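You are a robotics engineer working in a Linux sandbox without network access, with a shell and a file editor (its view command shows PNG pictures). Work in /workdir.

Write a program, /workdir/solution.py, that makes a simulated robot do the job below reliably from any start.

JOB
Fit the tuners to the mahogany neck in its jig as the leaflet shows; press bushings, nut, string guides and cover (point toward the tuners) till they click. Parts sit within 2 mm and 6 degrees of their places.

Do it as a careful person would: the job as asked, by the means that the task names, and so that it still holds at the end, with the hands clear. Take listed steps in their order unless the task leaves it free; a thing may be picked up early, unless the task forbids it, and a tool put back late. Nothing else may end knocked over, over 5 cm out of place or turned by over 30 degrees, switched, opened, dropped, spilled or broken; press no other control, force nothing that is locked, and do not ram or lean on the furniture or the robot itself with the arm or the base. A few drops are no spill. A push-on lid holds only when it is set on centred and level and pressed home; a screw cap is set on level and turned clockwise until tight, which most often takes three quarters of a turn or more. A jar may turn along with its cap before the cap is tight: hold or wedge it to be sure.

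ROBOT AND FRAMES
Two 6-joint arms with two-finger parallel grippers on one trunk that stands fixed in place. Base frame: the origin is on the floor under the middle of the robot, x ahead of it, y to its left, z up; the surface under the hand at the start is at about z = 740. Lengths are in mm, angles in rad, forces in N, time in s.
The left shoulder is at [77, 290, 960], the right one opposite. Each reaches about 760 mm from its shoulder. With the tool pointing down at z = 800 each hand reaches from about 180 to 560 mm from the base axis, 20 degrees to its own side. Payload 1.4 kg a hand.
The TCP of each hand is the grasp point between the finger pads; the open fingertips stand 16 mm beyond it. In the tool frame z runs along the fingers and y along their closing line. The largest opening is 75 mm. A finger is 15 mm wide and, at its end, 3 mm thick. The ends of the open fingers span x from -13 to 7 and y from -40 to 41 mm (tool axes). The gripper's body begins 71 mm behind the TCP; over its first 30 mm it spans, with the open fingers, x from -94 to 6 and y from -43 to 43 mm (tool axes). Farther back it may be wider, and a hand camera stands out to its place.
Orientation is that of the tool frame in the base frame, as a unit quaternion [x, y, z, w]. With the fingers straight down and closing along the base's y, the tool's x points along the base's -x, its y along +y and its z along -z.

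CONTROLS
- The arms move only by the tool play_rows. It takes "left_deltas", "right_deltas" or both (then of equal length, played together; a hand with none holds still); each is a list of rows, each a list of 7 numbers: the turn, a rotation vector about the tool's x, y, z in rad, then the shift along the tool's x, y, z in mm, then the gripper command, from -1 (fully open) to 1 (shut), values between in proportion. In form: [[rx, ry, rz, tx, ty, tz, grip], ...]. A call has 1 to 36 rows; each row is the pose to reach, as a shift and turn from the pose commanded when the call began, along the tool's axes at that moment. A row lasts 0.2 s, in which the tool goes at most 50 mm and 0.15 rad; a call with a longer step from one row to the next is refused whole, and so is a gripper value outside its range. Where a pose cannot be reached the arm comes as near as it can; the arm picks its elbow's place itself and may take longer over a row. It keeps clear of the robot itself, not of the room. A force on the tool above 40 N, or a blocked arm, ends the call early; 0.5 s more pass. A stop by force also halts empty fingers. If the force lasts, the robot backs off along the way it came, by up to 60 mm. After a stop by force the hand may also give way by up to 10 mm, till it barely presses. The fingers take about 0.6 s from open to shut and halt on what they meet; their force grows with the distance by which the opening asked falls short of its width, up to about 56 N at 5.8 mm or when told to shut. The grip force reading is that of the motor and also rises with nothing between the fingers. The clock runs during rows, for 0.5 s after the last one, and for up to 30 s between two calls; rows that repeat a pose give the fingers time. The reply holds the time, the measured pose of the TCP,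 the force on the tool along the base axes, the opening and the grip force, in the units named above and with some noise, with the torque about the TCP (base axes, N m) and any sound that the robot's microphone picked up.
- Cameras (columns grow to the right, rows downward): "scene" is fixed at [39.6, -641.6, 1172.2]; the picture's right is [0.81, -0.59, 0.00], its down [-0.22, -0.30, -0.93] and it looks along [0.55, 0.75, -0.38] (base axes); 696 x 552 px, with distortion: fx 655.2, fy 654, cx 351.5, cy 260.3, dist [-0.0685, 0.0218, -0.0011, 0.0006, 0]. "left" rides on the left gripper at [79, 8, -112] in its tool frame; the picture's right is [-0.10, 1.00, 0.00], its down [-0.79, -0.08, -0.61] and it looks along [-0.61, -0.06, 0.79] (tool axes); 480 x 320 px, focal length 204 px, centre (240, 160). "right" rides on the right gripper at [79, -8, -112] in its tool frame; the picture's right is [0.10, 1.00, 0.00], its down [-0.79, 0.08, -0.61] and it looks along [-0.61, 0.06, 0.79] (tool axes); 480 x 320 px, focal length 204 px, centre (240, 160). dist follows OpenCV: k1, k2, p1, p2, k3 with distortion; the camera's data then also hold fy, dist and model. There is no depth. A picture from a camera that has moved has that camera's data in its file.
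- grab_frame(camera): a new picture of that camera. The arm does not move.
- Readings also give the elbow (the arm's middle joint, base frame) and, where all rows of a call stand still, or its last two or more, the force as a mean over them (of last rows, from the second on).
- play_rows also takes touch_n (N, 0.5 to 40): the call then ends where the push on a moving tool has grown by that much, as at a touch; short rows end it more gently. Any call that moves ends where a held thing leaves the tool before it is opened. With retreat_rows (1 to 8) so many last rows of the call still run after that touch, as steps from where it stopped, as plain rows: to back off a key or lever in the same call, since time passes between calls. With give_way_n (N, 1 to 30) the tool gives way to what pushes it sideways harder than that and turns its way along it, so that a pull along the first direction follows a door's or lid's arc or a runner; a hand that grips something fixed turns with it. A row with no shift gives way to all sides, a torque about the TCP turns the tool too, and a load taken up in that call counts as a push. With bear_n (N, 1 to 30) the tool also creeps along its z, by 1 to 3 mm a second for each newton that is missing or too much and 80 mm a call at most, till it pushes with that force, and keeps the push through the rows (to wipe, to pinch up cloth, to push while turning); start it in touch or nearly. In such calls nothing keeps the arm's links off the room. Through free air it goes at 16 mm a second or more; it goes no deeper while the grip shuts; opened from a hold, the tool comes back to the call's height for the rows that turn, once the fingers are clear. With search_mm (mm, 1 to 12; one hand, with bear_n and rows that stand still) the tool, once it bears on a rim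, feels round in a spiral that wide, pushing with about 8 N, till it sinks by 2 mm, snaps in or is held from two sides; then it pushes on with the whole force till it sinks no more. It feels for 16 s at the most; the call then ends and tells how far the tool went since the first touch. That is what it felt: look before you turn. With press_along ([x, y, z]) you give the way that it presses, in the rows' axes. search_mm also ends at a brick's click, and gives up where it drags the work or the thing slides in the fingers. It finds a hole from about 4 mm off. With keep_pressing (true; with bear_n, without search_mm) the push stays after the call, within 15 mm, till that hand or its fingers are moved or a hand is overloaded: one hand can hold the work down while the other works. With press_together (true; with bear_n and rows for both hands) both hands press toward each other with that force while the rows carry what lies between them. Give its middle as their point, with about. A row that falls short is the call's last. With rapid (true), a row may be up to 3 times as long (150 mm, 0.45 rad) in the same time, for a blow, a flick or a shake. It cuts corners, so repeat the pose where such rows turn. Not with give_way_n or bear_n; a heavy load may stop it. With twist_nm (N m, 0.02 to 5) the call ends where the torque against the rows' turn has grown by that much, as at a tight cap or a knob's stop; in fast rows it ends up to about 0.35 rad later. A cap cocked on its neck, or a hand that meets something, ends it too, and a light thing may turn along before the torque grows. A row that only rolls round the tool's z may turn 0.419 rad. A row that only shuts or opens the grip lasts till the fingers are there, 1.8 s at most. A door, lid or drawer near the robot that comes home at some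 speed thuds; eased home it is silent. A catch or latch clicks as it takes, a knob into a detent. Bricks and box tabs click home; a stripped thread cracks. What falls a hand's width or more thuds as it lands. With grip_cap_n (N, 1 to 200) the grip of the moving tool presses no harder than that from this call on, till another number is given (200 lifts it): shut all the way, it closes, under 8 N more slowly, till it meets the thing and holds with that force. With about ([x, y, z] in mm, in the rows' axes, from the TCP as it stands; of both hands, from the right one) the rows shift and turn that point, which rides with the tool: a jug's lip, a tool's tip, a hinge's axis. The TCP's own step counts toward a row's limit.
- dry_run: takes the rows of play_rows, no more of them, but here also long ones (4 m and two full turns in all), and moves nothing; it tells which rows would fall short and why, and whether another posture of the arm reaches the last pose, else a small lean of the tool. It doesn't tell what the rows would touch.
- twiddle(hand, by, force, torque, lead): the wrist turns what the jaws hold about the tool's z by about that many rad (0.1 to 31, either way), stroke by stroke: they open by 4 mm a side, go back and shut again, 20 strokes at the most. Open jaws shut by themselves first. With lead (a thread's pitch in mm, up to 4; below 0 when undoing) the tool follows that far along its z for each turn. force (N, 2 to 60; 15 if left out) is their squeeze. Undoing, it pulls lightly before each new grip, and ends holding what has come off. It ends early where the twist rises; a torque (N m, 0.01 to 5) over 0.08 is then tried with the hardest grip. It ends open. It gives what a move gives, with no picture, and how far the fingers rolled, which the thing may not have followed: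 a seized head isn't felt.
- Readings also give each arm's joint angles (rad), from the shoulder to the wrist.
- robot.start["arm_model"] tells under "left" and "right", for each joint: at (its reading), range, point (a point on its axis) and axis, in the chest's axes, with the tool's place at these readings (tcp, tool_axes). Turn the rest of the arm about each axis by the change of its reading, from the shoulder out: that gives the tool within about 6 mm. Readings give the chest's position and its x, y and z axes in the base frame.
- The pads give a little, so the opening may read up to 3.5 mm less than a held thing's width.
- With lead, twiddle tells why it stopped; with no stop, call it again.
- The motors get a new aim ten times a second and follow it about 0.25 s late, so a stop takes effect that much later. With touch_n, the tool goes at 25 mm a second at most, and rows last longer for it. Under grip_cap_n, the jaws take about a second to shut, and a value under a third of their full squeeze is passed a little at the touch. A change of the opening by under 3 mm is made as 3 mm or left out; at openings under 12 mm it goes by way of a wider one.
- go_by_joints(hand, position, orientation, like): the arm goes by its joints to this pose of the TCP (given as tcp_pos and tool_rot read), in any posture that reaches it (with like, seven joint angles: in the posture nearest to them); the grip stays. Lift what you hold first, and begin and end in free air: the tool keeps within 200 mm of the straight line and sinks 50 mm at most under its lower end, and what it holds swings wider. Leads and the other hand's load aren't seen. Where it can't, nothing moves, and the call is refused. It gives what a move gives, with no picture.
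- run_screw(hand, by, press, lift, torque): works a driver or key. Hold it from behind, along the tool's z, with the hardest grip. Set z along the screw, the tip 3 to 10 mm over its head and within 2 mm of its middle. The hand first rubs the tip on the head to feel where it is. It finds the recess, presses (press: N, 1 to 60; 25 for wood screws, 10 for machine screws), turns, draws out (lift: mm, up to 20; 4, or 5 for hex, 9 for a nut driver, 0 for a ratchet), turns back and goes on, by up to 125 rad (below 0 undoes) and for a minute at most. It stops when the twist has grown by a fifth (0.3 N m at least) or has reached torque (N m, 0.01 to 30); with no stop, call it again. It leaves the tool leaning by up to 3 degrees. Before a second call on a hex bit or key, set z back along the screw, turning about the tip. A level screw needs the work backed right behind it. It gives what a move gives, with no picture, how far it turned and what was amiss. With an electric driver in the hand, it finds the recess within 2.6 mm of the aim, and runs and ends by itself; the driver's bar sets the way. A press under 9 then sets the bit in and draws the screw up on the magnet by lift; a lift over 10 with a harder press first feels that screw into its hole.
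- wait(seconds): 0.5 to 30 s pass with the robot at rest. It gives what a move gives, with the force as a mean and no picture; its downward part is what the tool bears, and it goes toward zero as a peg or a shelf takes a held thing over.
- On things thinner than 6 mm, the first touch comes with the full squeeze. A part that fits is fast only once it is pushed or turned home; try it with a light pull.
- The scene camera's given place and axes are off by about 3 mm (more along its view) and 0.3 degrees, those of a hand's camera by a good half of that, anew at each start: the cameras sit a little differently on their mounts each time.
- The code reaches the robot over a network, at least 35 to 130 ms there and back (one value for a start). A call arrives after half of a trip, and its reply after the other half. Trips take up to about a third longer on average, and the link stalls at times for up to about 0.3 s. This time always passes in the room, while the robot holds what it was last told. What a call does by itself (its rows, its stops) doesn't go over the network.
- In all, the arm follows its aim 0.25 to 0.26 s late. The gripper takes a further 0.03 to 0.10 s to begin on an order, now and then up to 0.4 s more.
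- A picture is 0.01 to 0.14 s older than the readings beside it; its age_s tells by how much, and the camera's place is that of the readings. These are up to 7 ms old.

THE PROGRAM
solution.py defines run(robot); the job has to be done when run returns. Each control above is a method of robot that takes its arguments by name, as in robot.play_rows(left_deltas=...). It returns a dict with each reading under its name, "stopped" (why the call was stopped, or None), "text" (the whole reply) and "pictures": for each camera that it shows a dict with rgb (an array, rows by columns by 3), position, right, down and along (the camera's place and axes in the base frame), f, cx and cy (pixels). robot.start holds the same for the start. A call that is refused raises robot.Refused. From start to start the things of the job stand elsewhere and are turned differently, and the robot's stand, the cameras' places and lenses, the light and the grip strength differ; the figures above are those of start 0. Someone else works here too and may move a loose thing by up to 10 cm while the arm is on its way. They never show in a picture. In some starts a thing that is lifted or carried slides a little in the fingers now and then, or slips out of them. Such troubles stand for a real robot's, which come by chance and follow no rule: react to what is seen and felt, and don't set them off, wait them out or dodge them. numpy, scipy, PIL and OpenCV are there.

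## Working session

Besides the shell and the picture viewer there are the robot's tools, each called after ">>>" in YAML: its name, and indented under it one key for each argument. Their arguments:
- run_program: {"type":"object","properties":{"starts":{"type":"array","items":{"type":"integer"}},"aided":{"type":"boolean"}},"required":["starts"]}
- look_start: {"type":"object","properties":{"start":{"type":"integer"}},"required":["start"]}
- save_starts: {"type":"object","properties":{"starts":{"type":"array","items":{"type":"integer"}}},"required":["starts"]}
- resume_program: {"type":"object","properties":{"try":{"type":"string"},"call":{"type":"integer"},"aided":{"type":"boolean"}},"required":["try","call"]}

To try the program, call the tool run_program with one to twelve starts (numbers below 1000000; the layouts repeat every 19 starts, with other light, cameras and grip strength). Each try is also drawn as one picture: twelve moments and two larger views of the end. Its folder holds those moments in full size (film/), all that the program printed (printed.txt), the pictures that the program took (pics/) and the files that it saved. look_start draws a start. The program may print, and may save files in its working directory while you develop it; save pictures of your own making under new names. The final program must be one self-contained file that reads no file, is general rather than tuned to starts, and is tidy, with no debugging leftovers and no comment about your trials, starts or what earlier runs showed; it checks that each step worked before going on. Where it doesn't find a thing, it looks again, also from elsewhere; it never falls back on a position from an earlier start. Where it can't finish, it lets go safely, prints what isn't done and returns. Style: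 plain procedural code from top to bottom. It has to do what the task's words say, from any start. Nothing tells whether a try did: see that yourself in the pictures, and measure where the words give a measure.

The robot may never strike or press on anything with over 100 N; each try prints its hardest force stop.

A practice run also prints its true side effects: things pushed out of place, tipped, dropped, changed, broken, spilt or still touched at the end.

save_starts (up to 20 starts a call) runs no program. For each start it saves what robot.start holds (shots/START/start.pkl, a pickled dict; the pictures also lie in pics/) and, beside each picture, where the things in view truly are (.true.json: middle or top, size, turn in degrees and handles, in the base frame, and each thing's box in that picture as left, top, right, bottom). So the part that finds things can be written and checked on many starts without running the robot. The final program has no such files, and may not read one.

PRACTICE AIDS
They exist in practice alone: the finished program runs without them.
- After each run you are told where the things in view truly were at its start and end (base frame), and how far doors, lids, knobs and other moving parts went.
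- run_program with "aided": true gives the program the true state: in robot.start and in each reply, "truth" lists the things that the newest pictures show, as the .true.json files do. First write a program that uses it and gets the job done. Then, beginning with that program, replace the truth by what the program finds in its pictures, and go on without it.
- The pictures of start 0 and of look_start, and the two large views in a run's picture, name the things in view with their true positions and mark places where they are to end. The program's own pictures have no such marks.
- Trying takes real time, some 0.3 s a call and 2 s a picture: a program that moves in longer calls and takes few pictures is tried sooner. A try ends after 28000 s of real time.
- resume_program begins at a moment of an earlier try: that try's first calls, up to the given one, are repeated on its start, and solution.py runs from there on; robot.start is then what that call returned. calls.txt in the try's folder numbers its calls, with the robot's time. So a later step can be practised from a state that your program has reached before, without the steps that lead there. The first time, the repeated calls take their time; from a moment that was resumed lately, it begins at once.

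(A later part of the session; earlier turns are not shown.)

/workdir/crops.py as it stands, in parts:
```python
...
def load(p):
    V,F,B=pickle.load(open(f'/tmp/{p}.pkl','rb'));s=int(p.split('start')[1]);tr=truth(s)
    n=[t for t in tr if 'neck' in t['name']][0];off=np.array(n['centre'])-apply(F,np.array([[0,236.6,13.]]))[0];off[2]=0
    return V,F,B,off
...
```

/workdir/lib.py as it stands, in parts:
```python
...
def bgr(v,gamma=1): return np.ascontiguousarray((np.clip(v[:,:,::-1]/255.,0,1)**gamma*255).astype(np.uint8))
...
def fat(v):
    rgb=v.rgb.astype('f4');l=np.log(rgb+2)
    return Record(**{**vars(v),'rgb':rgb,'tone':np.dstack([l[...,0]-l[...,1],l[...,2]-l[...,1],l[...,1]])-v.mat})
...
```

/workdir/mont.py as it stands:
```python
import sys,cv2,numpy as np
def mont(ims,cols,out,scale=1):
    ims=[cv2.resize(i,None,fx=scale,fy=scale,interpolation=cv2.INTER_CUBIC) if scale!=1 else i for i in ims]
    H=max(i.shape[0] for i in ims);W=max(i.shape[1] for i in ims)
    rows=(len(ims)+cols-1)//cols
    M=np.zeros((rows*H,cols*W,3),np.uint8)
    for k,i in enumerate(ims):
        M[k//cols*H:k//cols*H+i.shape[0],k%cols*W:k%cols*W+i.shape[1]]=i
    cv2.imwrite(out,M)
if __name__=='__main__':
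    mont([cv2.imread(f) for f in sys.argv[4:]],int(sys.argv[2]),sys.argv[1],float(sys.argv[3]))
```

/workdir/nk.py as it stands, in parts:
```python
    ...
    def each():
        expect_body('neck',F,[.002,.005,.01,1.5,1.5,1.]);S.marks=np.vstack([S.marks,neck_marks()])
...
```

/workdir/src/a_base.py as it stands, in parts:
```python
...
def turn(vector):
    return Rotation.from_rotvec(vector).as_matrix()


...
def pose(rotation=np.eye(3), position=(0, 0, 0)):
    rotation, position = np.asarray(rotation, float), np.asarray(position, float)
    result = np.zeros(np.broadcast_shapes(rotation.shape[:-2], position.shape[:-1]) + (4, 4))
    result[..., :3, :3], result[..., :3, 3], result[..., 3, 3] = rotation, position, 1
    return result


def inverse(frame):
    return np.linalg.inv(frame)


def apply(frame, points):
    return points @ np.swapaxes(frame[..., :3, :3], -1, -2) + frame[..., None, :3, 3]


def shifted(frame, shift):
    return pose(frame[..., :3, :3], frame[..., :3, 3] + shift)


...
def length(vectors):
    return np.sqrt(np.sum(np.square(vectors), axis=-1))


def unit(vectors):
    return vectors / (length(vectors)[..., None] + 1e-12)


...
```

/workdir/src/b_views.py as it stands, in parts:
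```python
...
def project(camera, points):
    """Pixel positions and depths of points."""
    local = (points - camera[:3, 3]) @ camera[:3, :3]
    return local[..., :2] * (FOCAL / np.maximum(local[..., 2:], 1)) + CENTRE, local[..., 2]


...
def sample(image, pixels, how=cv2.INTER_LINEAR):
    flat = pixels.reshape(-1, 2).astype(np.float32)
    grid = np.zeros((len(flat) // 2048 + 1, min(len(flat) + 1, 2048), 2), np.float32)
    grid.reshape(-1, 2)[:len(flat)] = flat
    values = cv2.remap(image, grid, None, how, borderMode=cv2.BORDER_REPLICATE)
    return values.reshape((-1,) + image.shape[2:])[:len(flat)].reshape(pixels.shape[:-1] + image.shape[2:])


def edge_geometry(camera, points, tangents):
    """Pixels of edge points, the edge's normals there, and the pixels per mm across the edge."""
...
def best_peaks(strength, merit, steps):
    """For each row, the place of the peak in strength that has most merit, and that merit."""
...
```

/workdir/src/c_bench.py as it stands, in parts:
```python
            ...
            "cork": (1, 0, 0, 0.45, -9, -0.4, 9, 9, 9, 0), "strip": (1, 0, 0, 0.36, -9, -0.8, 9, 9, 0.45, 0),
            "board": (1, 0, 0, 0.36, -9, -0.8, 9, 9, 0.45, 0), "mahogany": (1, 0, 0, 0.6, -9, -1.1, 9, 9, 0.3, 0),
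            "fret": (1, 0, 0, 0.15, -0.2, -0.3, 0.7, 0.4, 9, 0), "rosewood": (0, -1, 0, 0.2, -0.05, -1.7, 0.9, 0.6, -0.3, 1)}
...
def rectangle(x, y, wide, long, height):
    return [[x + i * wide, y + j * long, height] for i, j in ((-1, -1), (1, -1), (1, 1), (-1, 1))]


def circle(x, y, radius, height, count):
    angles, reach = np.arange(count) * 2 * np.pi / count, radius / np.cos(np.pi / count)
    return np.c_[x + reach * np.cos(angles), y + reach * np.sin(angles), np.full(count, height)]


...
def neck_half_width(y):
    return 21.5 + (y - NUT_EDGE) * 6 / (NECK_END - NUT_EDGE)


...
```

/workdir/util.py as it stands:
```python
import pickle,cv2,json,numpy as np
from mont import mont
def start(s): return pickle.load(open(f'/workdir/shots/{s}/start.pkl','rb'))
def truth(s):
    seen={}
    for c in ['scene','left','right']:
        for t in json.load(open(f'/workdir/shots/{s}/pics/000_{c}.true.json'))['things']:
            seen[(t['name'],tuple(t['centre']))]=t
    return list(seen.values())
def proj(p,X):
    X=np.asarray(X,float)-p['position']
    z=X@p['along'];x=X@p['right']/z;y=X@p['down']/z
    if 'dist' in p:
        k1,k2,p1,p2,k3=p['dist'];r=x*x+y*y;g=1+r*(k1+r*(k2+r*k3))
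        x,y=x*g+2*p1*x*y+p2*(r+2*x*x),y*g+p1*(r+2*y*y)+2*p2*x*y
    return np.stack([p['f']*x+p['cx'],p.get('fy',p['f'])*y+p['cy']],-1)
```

View /workdir/v/a.png

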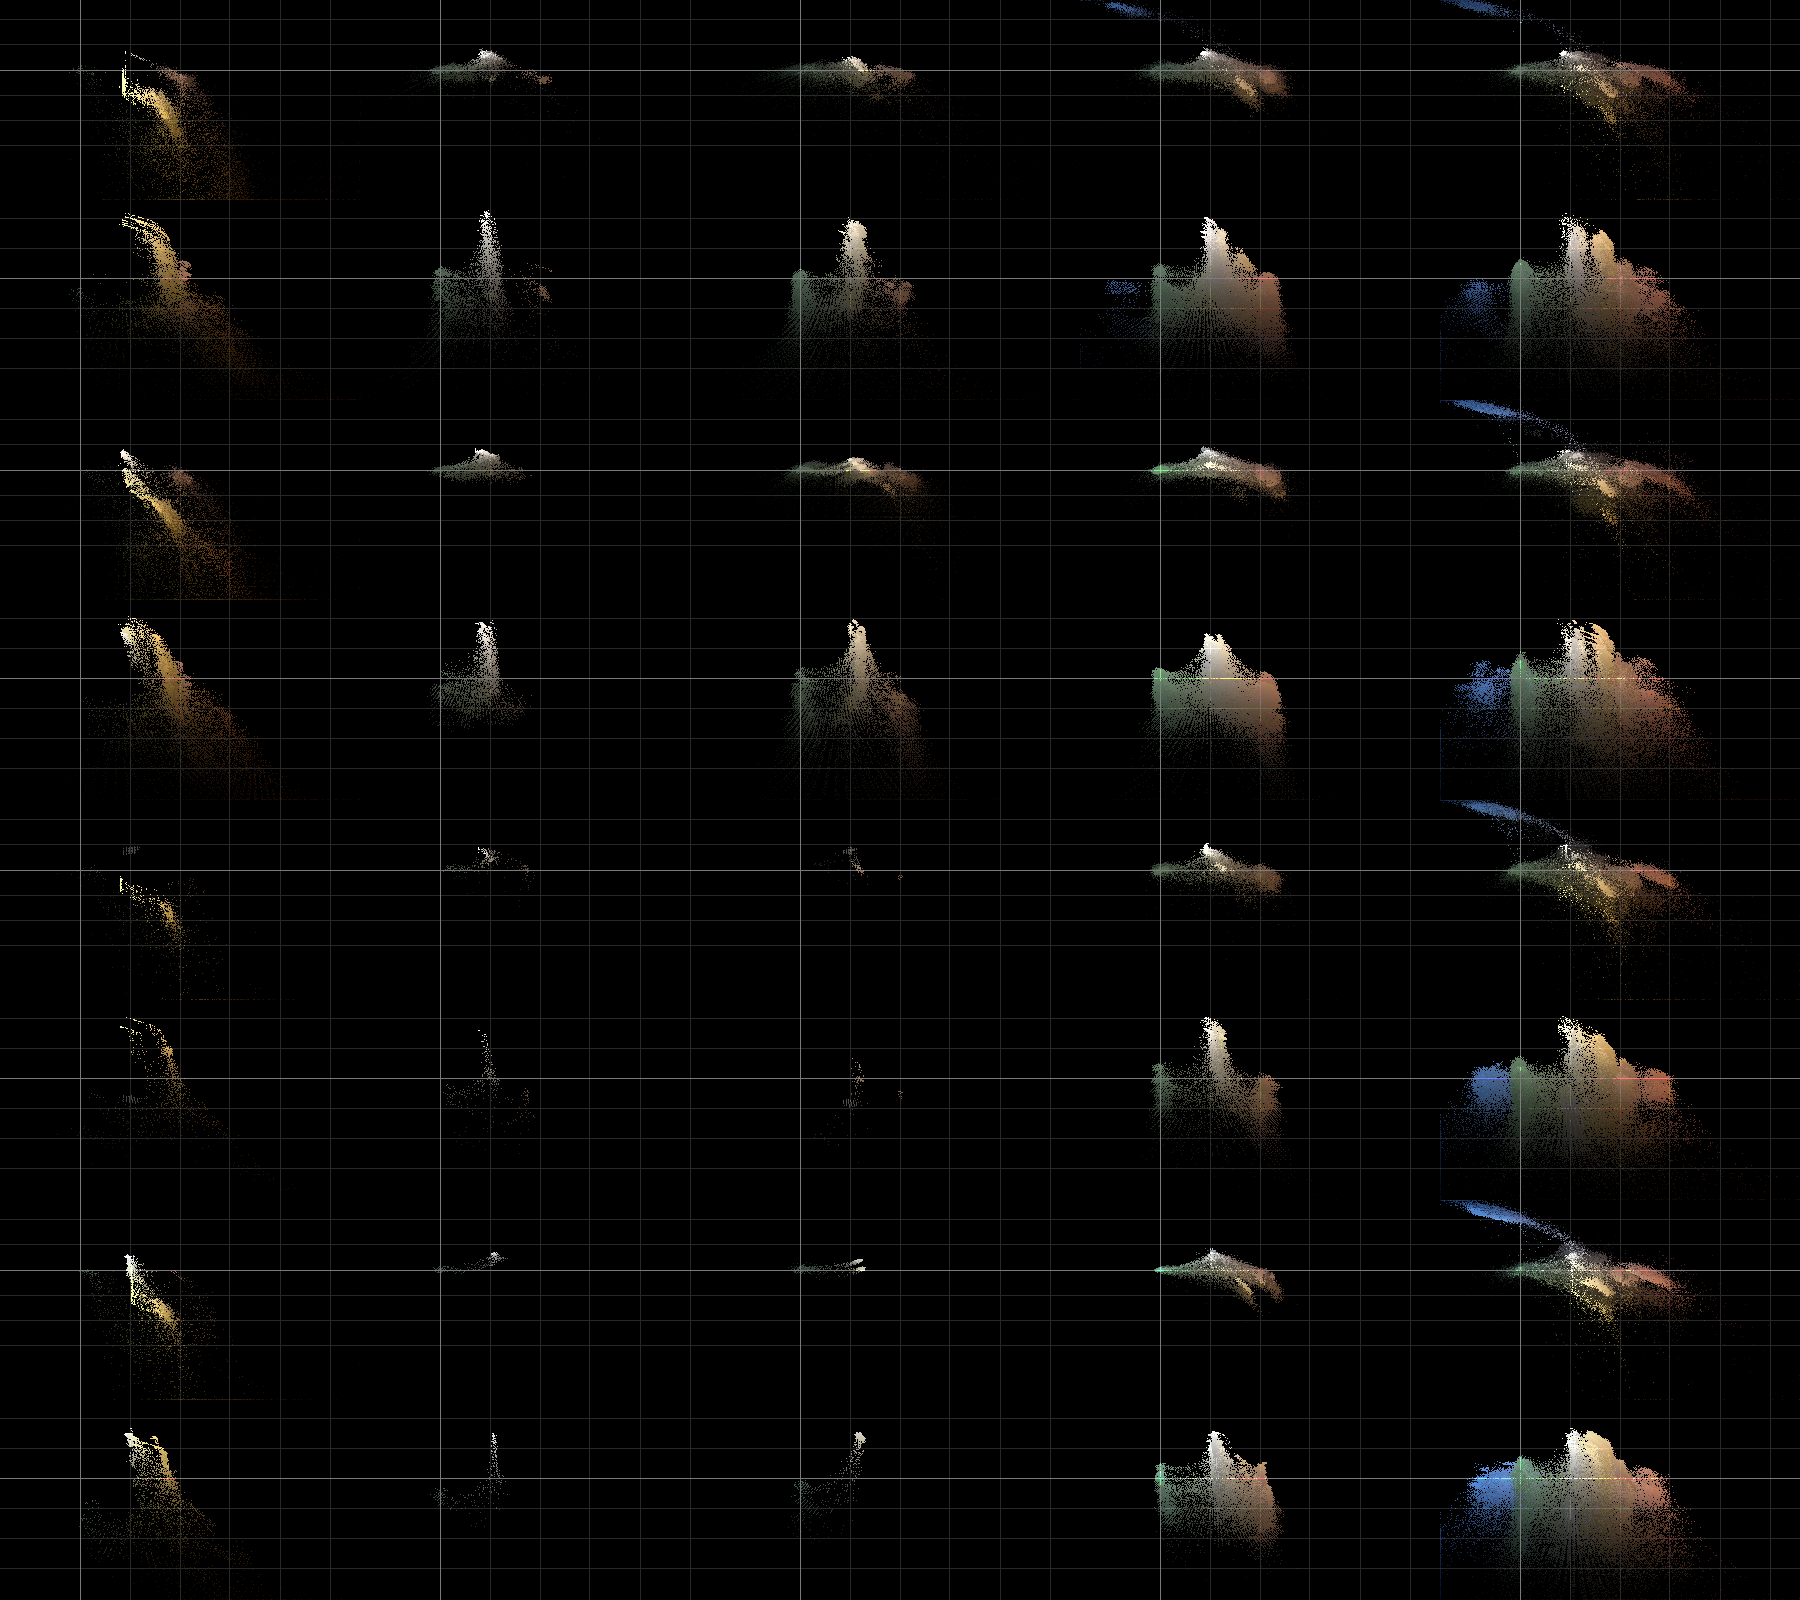

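```bash
cd /workdir; cat > src/d_parts.py <<'E'


# ---------------------------------------------------------------- the parts' shapes

IVORY, BRASS, DARK, STEEL, MIRROR = range(5)
PEGS = [(0, y, 3.0, 753.0) for y in np.linspace(-238, 4, 6)] + [(0, y, 4.5, 756.0) for y in (56, 104)]


def sphere_directions(count):
    height = 1 - (2 * np.arange(count) + 1) / count
    angle = np.arange(count) * np.pi * (3 - 5**0.5)
    return np.c_[np.sqrt(1 - height**2) * np.cos(angle), np.sqrt(1 - height**2) * np.sin(angle), height]


SIGHTS = sphere_directions(300)


def solid(material, outline, levels, frame=np.eye(4)):
    """A convex solid: the outline, scaled and raised as each (scale, height) of the levels says."""
    rings = np.array([apply(frame, np.c_[np.array(outline) * scale, np.full(len(outline), height)]) for scale, height in levels])
    following = np.roll(rings, -1, 1)
    faces = list(np.stack([rings[:-1], following[:-1], following[1:], rings[1:]], 2).reshape(-1, 4, 3))
    faces += [rings[0, ::-1], rings[-1]]
    normals = np.array([unit(np.cross(face, np.roll(face, -1, 0)).sum(0)) for face in faces])
    offsets = np.array([face[0] @ normal for face, normal in zip(faces, normals)])
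    return Record(material=material, faces=faces, normals=normals, offsets=offsets, corners=rings.reshape(-1, 3))


def turned_solid(material, levels, frame=np.eye(4)):
    return solid(material, circle(0, 0, 0.987, 0, 16)[:, :2], levels, frame)


def rounded(wide, long, radius):
    angles = np.repeat(np.arange(4), 3) * 90 * DEG + np.tile([0, 45, 90], 4) * DEG
    signs = np.repeat([[1, 1], [-1, 1], [-1, -1], [1, -1]], 3, 0)
    return signs * [wide - radius, long - radius] + radius * np.c_[np.cos(angles), np.sin(angles)]


def block(material, x, y, wide, long, bottom, top):
    return solid(material, np.array(rectangle(x, y, wide, long, 0))[:, :2], [(1, bottom), (1, top)])


def hidden(solids, points, sights):
    """For each line of sight and each point, whether one of the solids is in the way."""
    result = np.zeros((len(sights), len(points)), bool)
    for body in solids:
        slope = (sights @ body.normals.T + 1e-7).astype(np.float32)[:, None]
        crossing = (body.offsets - 0.03 - points @ body.normals.T).astype(np.float32) / slope
        result |= np.where(slope < 0, crossing, 0).max(-1) < np.where(slope > 0, crossing, np.inf).min(-1)
    return result


def shape(solids, centre, spacing, **facts):
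    """Samples of a part's surface and edges, and the directions from which each can be seen."""
    skin, edges = [], []
    for body in solids:
        triangles = np.array([(face[0], face[k], face[k + 1], normal) for face, normal in zip(body.faces, body.normals)
                              for k in range(1, len(face) - 1)])
        first, second = triangles[:, 1] - triangles[:, 0], triangles[:, 2] - triangles[:, 0]
        areas = np.cumsum(length(np.cross(first, second)) / 2)
        count = np.arange(int(areas[-1] / spacing**2) + 1) + 0.5
        which = np.searchsorted(areas, count * areas[-1] / len(count))
        shares = np.outer(count, [0.7549, 0.5698]) % 1
        shares = np.where(shares.sum(1, keepdims=True) > 1, 1 - shares, shares)
        points = triangles[which, 0] + shares[:, :1] * first[which] + shares[:, 1:] * second[which]
        skin.append(np.c_[points, triangles[which, 3], np.full(len(count), body.material)])
        sides = {}
        for face, normal in zip(body.faces, body.normals):
            for start, end in zip(face, np.roll(face, -1, 0)):
                sides.setdefault(tuple(sorted((tuple(start), tuple(end)))), []).append(normal)
        for (start, end), normals in sides.items():
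            step = np.subtract(end, start)
            count = max(round(length(step) / (1.5 * spacing)), 1)
            if length(step) > 0.3:
                edges += [np.r_[start + step * (k + 0.5) / count, unit(step), normals[0], normals[1], length(step) / count]
                          for k in range(count)]
    skin, edges = np.vstack(skin), np.array(edges)
    skin_seen = ~hidden(solids, skin[:, :3] + 0.05 * skin[:, 3:6], SIGHTS)
    edge_seen = ~hidden(solids, edges[:, :3] + 0.05 * (edges[:, 6:9] + edges[:, 9:12]), SIGHTS)
    outer, outer_edges = skin_seen.any(0), edge_seen.any(0)
    corners = np.vstack([body.corners for body in solids])
    hull = np.vstack([corners[np.unique((corners @ SIGHTS.T).argmax(0))], skin[outer, :3][::outer.sum() // 70 + 1]])
    return Record(solids=solids, centre=np.array(centre, float), patch=spacing**2, skin=skin[outer], edges=edges[outer_edges],
                  skin_seen=skin_seen[:, outer], edge_seen=edge_seen[:, outer_edges], hull=hull,
                  radius=length(corners - centre).max(), **facts)


def with_up(up):
    """The shortest turn that makes this direction of a part point up."""
    axis = np.cross(unit(up), Z)
    return turn((unit(axis) if length(axis) > 1e-6 else X) * np.arccos(np.clip(unit(up)[2], -1, 1)))


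def attitudes(resting, leaning, yaws):
    """Orientations in which a part may lie, and for each whether it would rest so on level ground."""
    ups = np.array([with_up(np.array(up, float)) for up in [*resting, *leaning]])
    spins = turn(np.outer(np.radians(yaws), Z))
    return Record(rotations=(spins[None] @ ups[:, None]).reshape(-1, 3, 3), resting=unit(np.array(resting, float)),
                  level=np.repeat(np.arange(len(ups)) < len(resting), len(spins)))


def tipped(degrees, toward=(0,)):
    return [(np.sin(a) * np.cos(b), np.sin(a) * np.sin(b), np.cos(a)) for a in np.radians(degrees) for b in np.radians(toward)]


def tuner_shape(offset):
    """Origin under the post, x toward the button, whose shaft lies this far to the side."""
    shaft = pose(turn(Y * np.pi / 2), (0, offset, 5))
    solids = [solid(STEEL, rounded(10, 12, 3), [(1, 0), (1, 10)]), turned_solid(STEEL, [(4, 10), (4, 13)]),
              turned_solid(STEEL, [(3, 13), (3, 37)]), turned_solid(STEEL, [(2, 10), (2, 27)], shaft),
              solid(IVORY, rounded(6.5, 9, 4.5), [(1, 2.5), (1, 7.5)], pose(position=(33.5, offset, 0)))]
    side = np.sign(offset)
    leaning = tipped((18, 36), range(0, 360, 45)) + tipped((56, 80, 105), range(0, 360, 60))
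    return shape(solids, (33.5, offset, 5), 2.0, weight=(2, 0, 8), spins=1, colour=IVORY, scatter=5,
                 attitudes=attitudes([Z, X, side * Y], leaning, range(0, 360, 8)))


def part_shapes():
    bushing = [turned_solid(BRASS, [(4.7, 0), (4.7, 6)]), turned_solid(BRASS, [(7, 6), (7, 8), (6, 9)]),
               turned_solid(DARK, [(3.2, -0.08), (3.2, 9.08)])]
    guide = [turned_solid(STEEL, [(1.4, 0), (2, 0.8), (2, 6.5)]), turned_solid(STEEL, [(3.5, 6.5), (3.5, 12.5)]),
             turned_solid(STEEL, [(5.5, 12.5), (5.5, 16)])]
    nut = [block(IVORY, 0, 0, 21.5, 2.5, 0, 10)]
    cover = [block(DARK, 0, 0, 3.7, 10.7, 0, 6),
             solid(IVORY, [(0, -21), (7, -14), (10.5, 15), (-10.5, 15), (-7, -14)], [(1, 6), (1, 9)])]
    return {
        "far tuner": tuner_shape(-6.0), "near tuner": tuner_shape(6.0),
        "bushing": shape(bushing, (0, 0, 6), 1.2, weight=(0, 0, 6), spins=0, colour=BRASS, scatter=4, attitudes=attitudes(
            tipped((0, 63, 180)), tipped((15, 30, 45, 80, 95, 115, 135, 158)), range(0, 360, 15))),
        "guide": shape(guide, (0, 0, 10), 1.1, weight=(0, 0, 11.5), spins=0, colour=STEEL, scatter=6, attitudes=attitudes(
            tipped((73, 180)), tipped((0, 20, 40, 57, 90, 108, 128, 155)), range(0, 360, 12))),
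        "nut": shape(nut, (0, 0, 5), 1.8, weight=(0, 0, 5), spins=2, colour=IVORY, scatter=10, attitudes=attitudes(
            [Y, Z], [(x, *np.array(up)[[0, 2]]) for x in (-0.25, 0, 0.25) for up in tipped(range(-60, 91, 30))], range(0, 180, 5))),
        "cover": shape(cover, (0, 0, 7.5), 1.7, weight=(0, 0, 6), spins=1, colour=IVORY, scatter=6, attitudes=attitudes(
            [Z, -Z], tipped((14, 28), range(0, 360, 45)) + tipped((42, 60), range(0, 360, 45)), range(0, 360, 10))),
    }


# ---------------------------------------------------------------- finding parts in pictures

MAP_CORNER, MAP_SIZE = np.array([-330, -450]), (660, 1130)
# Tones of the surfaces behind the parts, and how far they vary.
BACKDROP = {"mat": (0, 0, 0, 0.035, 0.035, 0.14), "wood": (0.53, -0.08, -0.2, 0.05, 0.06, 0.16),
            "jig": (0.43, -0.18, 0.45, 0.04, 0.07, 0.16), "nest": (-0.2, 0.62, -0.1, 0.1, 0.1, 0.2),
            "mahogany": (0.7, -0.06, -0.2, 0.08, 0.07, 0.2), "dim": (0.55, -0.15, -0.7, 0.16, 0.2, 0.4),
            "any": (0.3, 0, 0, 2, 2, 2)}


def ground_blocks():
    """What parts may rest on, as (outline of the top, backdrop of top and sides), from low to high."""
    blocks = []
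    for name, top, side in (("strip", "wood", "dim"), ("board", "wood", "dim"), ("jig", "jig", "dim"),
                            ("nest", "nest", "nest"), ("cork", "dim", "dim")):
        body, *slab = SLABS[name]
        frame = S.body[body] if body else np.eye(4)
        blocks.append((apply(frame, np.array(rectangle(*slab))), 754 if slab[-1] > 754 else TABLE, top, side))
        if name == "strip":
            blocks += [(apply(frame, circle(*peg, 8)), 749, "jig", "dim") for peg in PEGS]
    head = [(k * x, y, HEAD_TOP) for k in (1, -1) for x, y in HEAD_SIDE] + [(k * 22, NUT_EDGE, HEAD_TOP) for k in (1, -1)]
    shank = [(k * neck_half_width(y), y, FINGERBOARD_TOP) for k in (1, -1) for y in (NUT_EDGE, NECK_END)]
    if S.cradle is not None:
        blocks.append((apply(S.cradle, np.array(rectangle(0, 235, 34, 312, 0))), TABLE, "any", "any"))
    if S.neck_known:
        neck = S.body["neck"]
        blocks += [(apply(neck, np.array(head)), neck[2, 3], "mahogany", "any"), (apply(neck, np.array(shank)), neck[2, 3], "any", "any")]
    return blocks


def fill(image, pixels, value):
    hull = cv2.convexHull(np.round(np.clip(pixels, -9e3, 9e3) * 16).astype(np.int32))
    cv2.fillConvexPoly(image, hull, value, shift=4)


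def map_ground():
    S.ground = np.full(MAP_SIZE, TABLE, np.float32)
    for outline, _, _, _ in ground_blocks():
        fill(S.ground, (outline[:, :2] - MAP_CORNER)[:, ::-1], float(outline[:, 2].mean()))


def ground_at(points, ground=None):
    cells = np.clip((points[..., :2] - MAP_CORNER + 0.5).astype(int), 0, np.subtract(MAP_SIZE, 1))
    return (S.ground if ground is None else ground)[cells[..., 0], cells[..., 1]]


def silhouette(camera, points):
    """Pixels of a convex set of points, cut off where it passes behind the camera."""
    depth = project(camera, points)[1] - 15
    front, back = np.nonzero((depth[:, None] > 0) & (depth[None] <= 0))
    cuts = points[front] + (points[back] - points[front]) * (depth[front] / (depth[front] - depth[back]))[:, None]
    return project(camera, np.vstack([points[depth > 0], cuts]))[0]


def evidence(view):
    """For each material, a map of how well each pixel speaks for it rather than for the bare bench."""
    if getattr(view, "maps", None) is not None:
        return view.maps
    labels = np.zeros(PICTURE, np.uint8)
    for outline, foot, top, side in ground_blocks():
        for points, name in ((np.vstack([outline, outline * [1, 1, 0] + foot * Z]), side), (outline, top)):
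            pixels = silhouette(view.camera, points)
            if len(pixels):
                fill(labels, pixels, list(BACKDROP).index(name))
    table = np.array(list(BACKDROP.values()), np.float32)[labels]
    mean = cv2.GaussianBlur(table[..., :3], (0, 0), 1.1)
    variance = cv2.GaussianBlur(table[..., :3] ** 2 + table[..., 3:] ** 2, (0, 0), 1.1) - mean**2
    tone, rgb = cv2.GaussianBlur(view.tone, (0, 0), 0.6), cv2.GaussianBlur(view.rgb, (0, 0), 0.6)
    grain = (2.2 / (rgb[..., [0, 2, 1]] + 2)) ** 2
    away = tone - mean
    away[..., 2] = np.where(away[..., 2] < 0, away[..., 2] / 4, away[..., 2])
    strange = np.clip((np.sqrt(np.sum(away**2 / (variance + grain), -1)) - 1.8) / 1.8, 0, 1)
    red, blue, light = np.moveaxis(tone, -1, 0)

    def within(value, low, high, margin):
        return np.clip(np.minimum(value - low, high - value) / margin + 1, 0, 1)

    glare = within(rgb[..., 1], 238, 999, 20)
    ivory = within(red, 0.24, 0.35, 0.08) * within(blue, -0.06, 0.13, 0.07) * (0.6 + 0.4 * within(light, 0.2, 9, 0.5))
    brass = within(blue, -9, -0.3, 0.17) * within(red, 0.1, 0.8, 0.2)
    steel = within(red, 0.17, 0.33, 0.1) * within(blue, 0.11, 0.3, 0.1)
    ivory, brass, steel = np.maximum(ivory, glare * (blue > -0.05)), np.maximum(brass, glare * 0.8), np.maximum(steel, glare * (blue > 0.05))
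    dark = within(light, -9, -0.9, 0.6)
    view.maps = np.array([strange * (1.7 * ivory + 0.3) - 1, strange * (1.7 * brass + 0.3) - 1, 1.2 * dark - 0.4,
                          strange * (0.8 * steel + 0.8) - 0.6, strange * (0.6 - 0.4 * ivory * (light > 0.2)) - 0.12], np.float32)
    view.maps[:, (labels == list(BACKDROP).index("any")) | (view.mask > 0)] = 0
    view.slopes = np.dstack([cv2.Sobel(np.sqrt(view.rgb + 2), cv2.CV_32F, *order, scale=1 / 8) for order in ((1, 0), (0, 1))])
    return view.maps


def choose(weights, count):
    """For each row, so many columns drawn evenly by weight, and the weight that each then stands for."""
    total = weights.sum(1) + 1e-9
    running = np.cumsum(weights, 1) / total[:, None] + np.arange(len(weights))[:, None]
    wanted = (np.arange(count) + 0.5) / count + np.arange(len(weights))[:, None]
    index = np.searchsorted(running.ravel(), wanted) - weights.shape[1] * np.arange(len(weights))[:, None]
    return np.clip(index, 0, weights.shape[1] - 1), total / count


def sights_of(model, frames, view):
    """The direction to the camera in each part frame, and the nearest tabulated direction."""
    sight = unit(apply(inverse(frames), view.camera[None, :3, 3])[:, 0] - model.weight)
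    return sight, (sight @ SIGHTS.T).argmax(1)


def visible_skin(model, frames, view, count):
    """Points spread evenly over what shows of the part, their materials, and the area of each."""
    sight, nearest = sights_of(model, frames, view)
    facing = sight @ model.skin[:, 3:6].T
    index, area = choose(np.maximum(facing, 0) * model.skin_seen[nearest] * model.patch, count)
    skin = model.skin[index]
    mirrored = 2 * np.take_along_axis(facing, index, 1)[..., None] * skin[..., 3:6] - sight[:, None]
    low = (skin[..., 6] == STEEL) & (np.sum(mirrored * frames[:, None, 2, :3], -1) < 0.05)
    return apply(frames, skin[..., :3]), np.where(low, MIRROR, skin[..., 6]).astype(int), area


def visible_edges(model, frames, view, count):
    """Points spread along the part's outline and creases, their directions, and the length of each."""
    sight, nearest = sights_of(model, frames, view)
    edges = model.edges
    first, second = sight @ edges[:, 6:9].T > 0, sight @ edges[:, 9:12].T > 0
    crease = np.sum(edges[:, 6:9] * edges[:, 9:12], 1) < 0.5
    shown = ((first != second) + 0.5 * (first & second & crease)) * model.edge_seen[nearest]
    index, step = choose(shown * edges[:, 12] * np.sqrt(np.maximum(1 - (sight @ edges[:, 3:6].T) ** 2, 0)), count)
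    return apply(frames, edges[index, :3]), edges[index, 3:6] @ np.swapaxes(frames[:, :3, :3], 1, 2), step


def resting_lift(model, frames):
    """How far each pose has to be raised to just touch the ground."""
    points = apply(frames, model.hull)
    return (ground_at(points, S.footing) - points[..., 2]).max(-1)


def resolution(view, point):
    return FOCAL / max(project(view.camera, point)[1], 1)


def in_sight(view, point, margin=0.0):
    pixel, depth = project(view.camera, np.asarray(point, float))
    border = 3 + margin * FOCAL / max(depth, 1)
    return (depth > 30 and np.all(pixel > border) and np.all(pixel < np.array(PICTURE[::-1]) - border)
            and not view.mask[int(pixel[1]), int(pixel[0])])


def rough_poses(model, views, spot, count):
    """The poses near a spot that best fit the colours in the views, trying all attitudes."""
    rotations, level = model.attitudes.rotations, model.attitudes.level
    near = ground_at(spot + np.vstack([circle(0, 0, share * (model.radius + 4), 0, 24) for share in (0.3, 0.6, 1)]))
    if np.ptp(near) < 1:
        keep = level | (np.arange(len(level)) % 3 == 0)
        rotations, level = rotations[keep], level[keep]
    steps = np.linspace(-model.scatter, model.scatter, 7)
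    shifts = np.array([(x, y, 0) for x in steps for y in steps if np.hypot(x, y) < 1.1 * model.scatter])
    frames = pose(rotations, spot - rotations @ model.centre)
    hull = apply(frames, model.hull).astype(np.float32)
    lifts = np.stack([(ground_at(hull + shift, S.footing) - hull[..., 2]).max(1) for shift in shifts.astype(np.float32)], 1)
    middle = np.median(lifts, 1, keepdims=True)
    frames, score = shifted(frames, middle * Z), 0
    for view in views:
        points, material, area = visible_skin(model, frames, view, 48)
        centres = spot + shifts + lifts[..., None] * Z
        moves = project(view.camera, centres)[0] - project(view.camera, spot + middle[..., None] * Z)[0]
        pixels = project(view.camera, points)[0][:, None].astype(np.float32) + moves[:, :, None].astype(np.float32)
        pixels[..., 1] = np.clip(pixels[..., 1], 0, PICTURE[0] - 1) + (PICTURE[0] * material[:, None]).astype(np.float32)
        maps = evidence(view).reshape(-1, PICTURE[1])
        score = score + sample(maps, pixels).sum(-1) * area[:, None] * min(resolution(view, spot), 1.5)
    best = score.argmax(1)
    rows = np.arange(len(best))
    frames, score = shifted(frames, shifts[best] + (lifts[rows, best][:, None] - middle) * Z), score[rows, best]
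    chosen = []
    marks = apply(frames, model.hull[::len(model.hull) // 8]) if model.spins else apply(frames, np.outer([0, 12], Z))
    for wanted, quota in ((level, count // 2), (~level, count)):
        left = np.where(wanted, score, -np.inf)
        while len(chosen) < quota and left.max() > -np.inf:
            chosen.append(left.argmax())
            left[length(marks - marks[chosen[-1]]).max(1) < 0.2 * model.radius + 1] = -np.inf
    return frames[chosen], level[chosen]


def edge_errors(model, frames, view, reach, count=72):
    """Matches the part's edges in a view; gives their points, gains, errors in pixels and merits."""
    points, tangents, step = visible_edges(model, frames, view, count)
    pixels, normals, gain, _ = edge_geometry(view.camera, points, tangents)
    steps = np.arange(-np.ceil(reach) - 1, np.ceil(reach) + 1.1, 1.0 if reach > 2.5 else 0.5)
    slopes = np.dstack([sample(view.slopes[..., k:k + 3].copy(), pixels[:, :, None] + normals[:, :, None] * steps[:, None]).reshape(-1, len(steps), 3)
                        for k in (0, 3)]).reshape(-1, len(steps), 2, 3)
    flat = normals.reshape(-1, 1, 2, 1).astype(np.float32)
    across = length(slopes[:, :, 0] * flat[:, :, 0] + slopes[:, :, 1] * flat[:, :, 1])
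    clarity = across**2 / (np.sum(slopes**2, (2, 3)) + 0.02)
    merit = clarity**2 * across / (across + 0.5) * np.exp(-0.5 * (steps / reach) ** 2) * (abs(steps) <= reach)
    error, merit = best_peaks(across, merit, steps)
    free = sample(view.mask, pixels, cv2.INTER_NEAREST) == 0
    return points, gain, error.reshape(free.shape), merit.reshape(free.shape) * free, step[:, None] * free


def refine(model, views, frames, prior, rests=True, reaches=(3.0, 2.2, 1.5, 1.0, 0.8)):
    """Pulls the poses onto the edges in the views; the prior is each pose's information matrix."""
    total = np.zeros((len(frames), 6))
    for reach in reaches:
        hub = apply(frames, np.array([model.weight], float))
        slopes, errors, weights, scales = [], [], [], []
        for view in views:
            evidence(view)
            size = resolution(view, hub[0, 0])
            points, gain, error, merit, step = edge_errors(model, frames, view, max(reach * size, 1.5))
            slopes.append(np.concatenate([np.cross(points - hub, gain), gain], -1))
            errors.append(error)
            weights.append(merit * step * size / 3)
            scales.append(np.full(error.shape, max(reach * size / 3, 0.45)))
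        slopes, errors, weights, scales = (np.concatenate(each, 1) for each in (slopes, errors, weights, scales))
        fixed, pull = prior + np.diag([20, 20, 20, 0.1, 0.1, 0.1]), -np.einsum("hij,hj->hi", np.broadcast_to(prior, (len(frames), 6, 6)), total)
        fixed = np.broadcast_to(fixed, (len(frames), 6, 6)).copy()
        if rests:
            fixed[:, 5, 5] += np.where(prior[..., 0, 0] > 1e3, 30, 1)
            pull[:, 5] += np.where(prior[..., 0, 0] > 1e3, 30, 1) * np.clip(resting_lift(model, frames), -2, 2)
        move = np.zeros((len(frames), 6))
        for _ in range(3):
            weight = weights / (scales**2 + (errors - np.einsum("hni,hi->hn", slopes, move)) ** 2)
            weighted = np.swapaxes(slopes * weight[..., None], 1, 2)
            move = np.linalg.solve(fixed + weighted @ slopes, pull[..., None] + weighted @ errors[..., None])[..., 0]
        total += move
        spin = turn(move[:, :3])
        frames = pose(spin @ frames[:, :3, :3], np.einsum("hij,hj->hi", spin, frames[:, :3, 3] - hub[:, 0]) + hub[:, 0] + move[:, 3:])
    return frames


def appraise(model, views, frames):
    """For each pose: the evidence for it, and the shares of its colours and of its edges that fit."""
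    colour = area_seen = edges = length_seen = 1e-6
    for view in views:
        maps, size = evidence(view), resolution(view, frames[0, :3, 3])
        points, material, area = visible_skin(model, frames, view, 240)
        pixels = project(view.camera, points)[0]
        area = area * min(size, 1.5)
        area_seen = area_seen + area * np.sum((sample(view.mask, pixels, cv2.INTER_NEAREST) == 0) * np.where(material == MIRROR, 0.3, 1), 1)
        pixels[..., 1] = np.clip(pixels[..., 1], 0, PICTURE[0] - 1) + PICTURE[0] * material
        colour = colour + area * sample(maps.reshape(-1, PICTURE[1]), pixels).sum(1)
        _, _, error, merit, step = edge_errors(model, frames, view, 1.5, 120)
        step = step * min(size, 1.5)
        edges = edges + np.sum(merit * np.exp(-(error / (0.5 + 0.25 * size)) ** 2) * step, 1)
        length_seen = length_seen + step.sum(1)
    return colour + 4 * (edges - 0.15 * length_seen), colour / area_seen, edges / length_seen


def views_on(views, spot, count=3):
    """The few views that show a spot best."""
    showing = [view for view in views if in_sight(view, spot, 6)]
    return sorted(showing, key=lambda view: length(view.camera[:3, 3] - spot) + 60 * (not in_sight(view, spot, 25)))[:count]


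def identify(kinds, views, spot):
    """The part of one of these kinds that best explains what the views show at a spot."""
    best = None
    for kind in kinds:
        model = S.shapes[kind]
        frames, level = rough_poses(model, views, spot, 16)
        prior = np.where(level[:, None, None], np.diag([3e4, 3e4, 0, 0, 0, 0]), np.diag([8.0, 8, 0, 0, 0, 0]))
        frames = refine(model, views, frames, prior)
        score, colour, edges = appraise(model, views, frames)
        uneven = np.ptp(ground_at(apply(frames, model.hull * 1.2 - 0.2 * np.array(model.weight))), axis=1) > 1
        score -= abs(score) * (np.where(level, 0, np.where(uneven, 0.03, 0.12)) + 0.05 * np.maximum(abs(resting_lift(model, frames)) - 1, 0))
        k = score.argmax()
        if best is None or score[k] > best.score:
            best = Record(kind=kind, frame=frames[k], level=level[k], score=score[k], colour=colour[k], edges=edges[k])
    return best


def spots_of(views, material, size, least, area):
    """Places on the bench where a material shows in the views, the clearest first."""
    grid = np.stack(np.meshgrid(np.arange(*area[0], 1.5), np.arange(*area[1], 1.5), indexing="ij"), -1)
    points = np.dstack([grid, ground_at(grid, S.footing) + 6])
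    total, weights = 0, 0.02
    for view in views:
        pixels, depth = project(view.camera, points)
        weight = (depth > 30) * (sample(view.mask, pixels, cv2.INTER_NEAREST) == 0) * (200 / length(points - view.camera[:3, 3])) ** 5
        total, weights = total + weight * np.maximum(sample(evidence(view)[material], pixels), 0), weights + weight
    smooth = cv2.GaussianBlur(total / weights, (0, 0), size / 1.5)
    peaks = (smooth >= cv2.dilate(smooth, np.ones((9, 9)))) & (smooth > least)
    return points[peaks][np.argsort(-smooth[peaks])]


def distance_to(part, point):
    model = S.shapes[part.kind]
    return length((apply(part.frame, model.skin[:, :3]) - point)[:, :2]).min()


def find_parts(views, area, kinds=None, known=()):
    """All parts that the views show within an area, ((least x, greatest x), (least y, greatest y))."""
    found = []
    for material, size, least in ((IVORY, 5, 0.18), (BRASS, 3.5, 0.2), (STEEL, 3, 0.13)):
        wanted = [kind for kind, model in S.shapes.items() if model.colour == material and (kinds is None or kind in kinds)]
        for spot in spots_of(views, material, size, least, area) if wanted else []:
            showing = views_on(views, spot)
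            if not showing or any(distance_to(part, spot) < 3 for part in [*found, *known]):
                continue
            part = identify(wanted, showing, spot)
            if part.colour > 0.15 and part.edges > 0.2:
                found.append(part)
    return found
E
python - <<'E'
s=open('/workdir/src/d_parts.py').read()
s=s.replace("""float(outline[:, 2].mean()))

""","""float(outline[:, 2].mean()))
    S.footing = cv2.erode(S.ground, np.ones((3, 3)))

""")
open('/workdir/src/d_parts.py','w').write(s)
E
cat >> lib.py <<'E'
def overlay(v,parts,c,half,out=200):
    uv,d=project(v.camera,np.array(c,float));r=half*204/d;k=out/(2*r);A=np.array([[k,0,out/2-.5-k*uv[0]],[0,k,out/2-.5-k*uv[1]]])
    im=cv2.warpAffine(bgr(v.rgb,.8),A,(out,out),flags=cv2.INTER_CUBIC)
    for p in parts:
        P=visible_edges(S.shapes[p.kind],p.frame[None],v,110)[0][0]
        for u,w in project(v.camera,P)[0]*k+A[:,2]:
            if 0<=u<out-1 and 0<=w<out-1: im[int(w+.5),int(u+.5)]=(255,0,255)
    return im
def mid(p):
    C=np.vstack([b.corners for b in S.shapes[p.kind].solids]);return apply(p.frame,((C.min(0)+C.max(0))/2)[None])[0]
def tilt(p): return np.degrees(np.arccos(np.clip(p.frame[2,2],-1,1)))
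def text(im,t): cv2.putText(im,t,(2,12),0,.42,(0,255,255));return im
E
cat > t.py <<'E'
from lib import *
t=time.time();S.shapes=part_shapes();print('shapes',time.time()-t,[(len(m.skin),len(m.edges),len(m.hull),len(m.attitudes.level)) for m in S.shapes.values()])
D=pickle.load(open(f'runs/{sys.argv[1]}/views.pkl','rb'));S.body=D['body'];S.cradle=None;S.neck_known=False;map_ground()
V=[fat(v) for v in D['V']]
t=time.time();[evidence(v) for v in V];print('ev',time.time()-t)
mont([np.dstack([np.clip(128+127*V[k].maps[m][:200],0,255).astype(np.uint8)]*3) if m>=0 else bgr(V[k].rgb[:200]) for k in (1,15,16) for m in (-1,0,1,3)],4,'v/b.png')
t=time.time();P=find_parts(V,((-220,80),(-90,520)))+find_parts(V,((-220,200),(-330,-90)));print(time.time()-t)
ims=[]
for p in P:
    c=mid(p);v=views_on(V,c);ims.append(text(overlay(v[0],[p],c,S.shapes[p.kind].radius*(.8 if 'tuner' in p.kind else 1.4)),'%s %d c%.2f e%.2f'%(p.kind[:6],tilt(p),p.colour,p.edges)))
mont(ims,9,'v/a.png')
E
OMP_NUM_THREADS=1 python t.py 008_start9
```

```text
shapes 1.1866905689239502 [(799, 424, 113, 1665), (798, 424, 113, 1665), (454, 208, 129, 264), (427, 240, 125, 300), (430, 88, 70, 720), (610, 111, 82, 1224)]
ev 0.39824509620666504
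27.923643112182617
```

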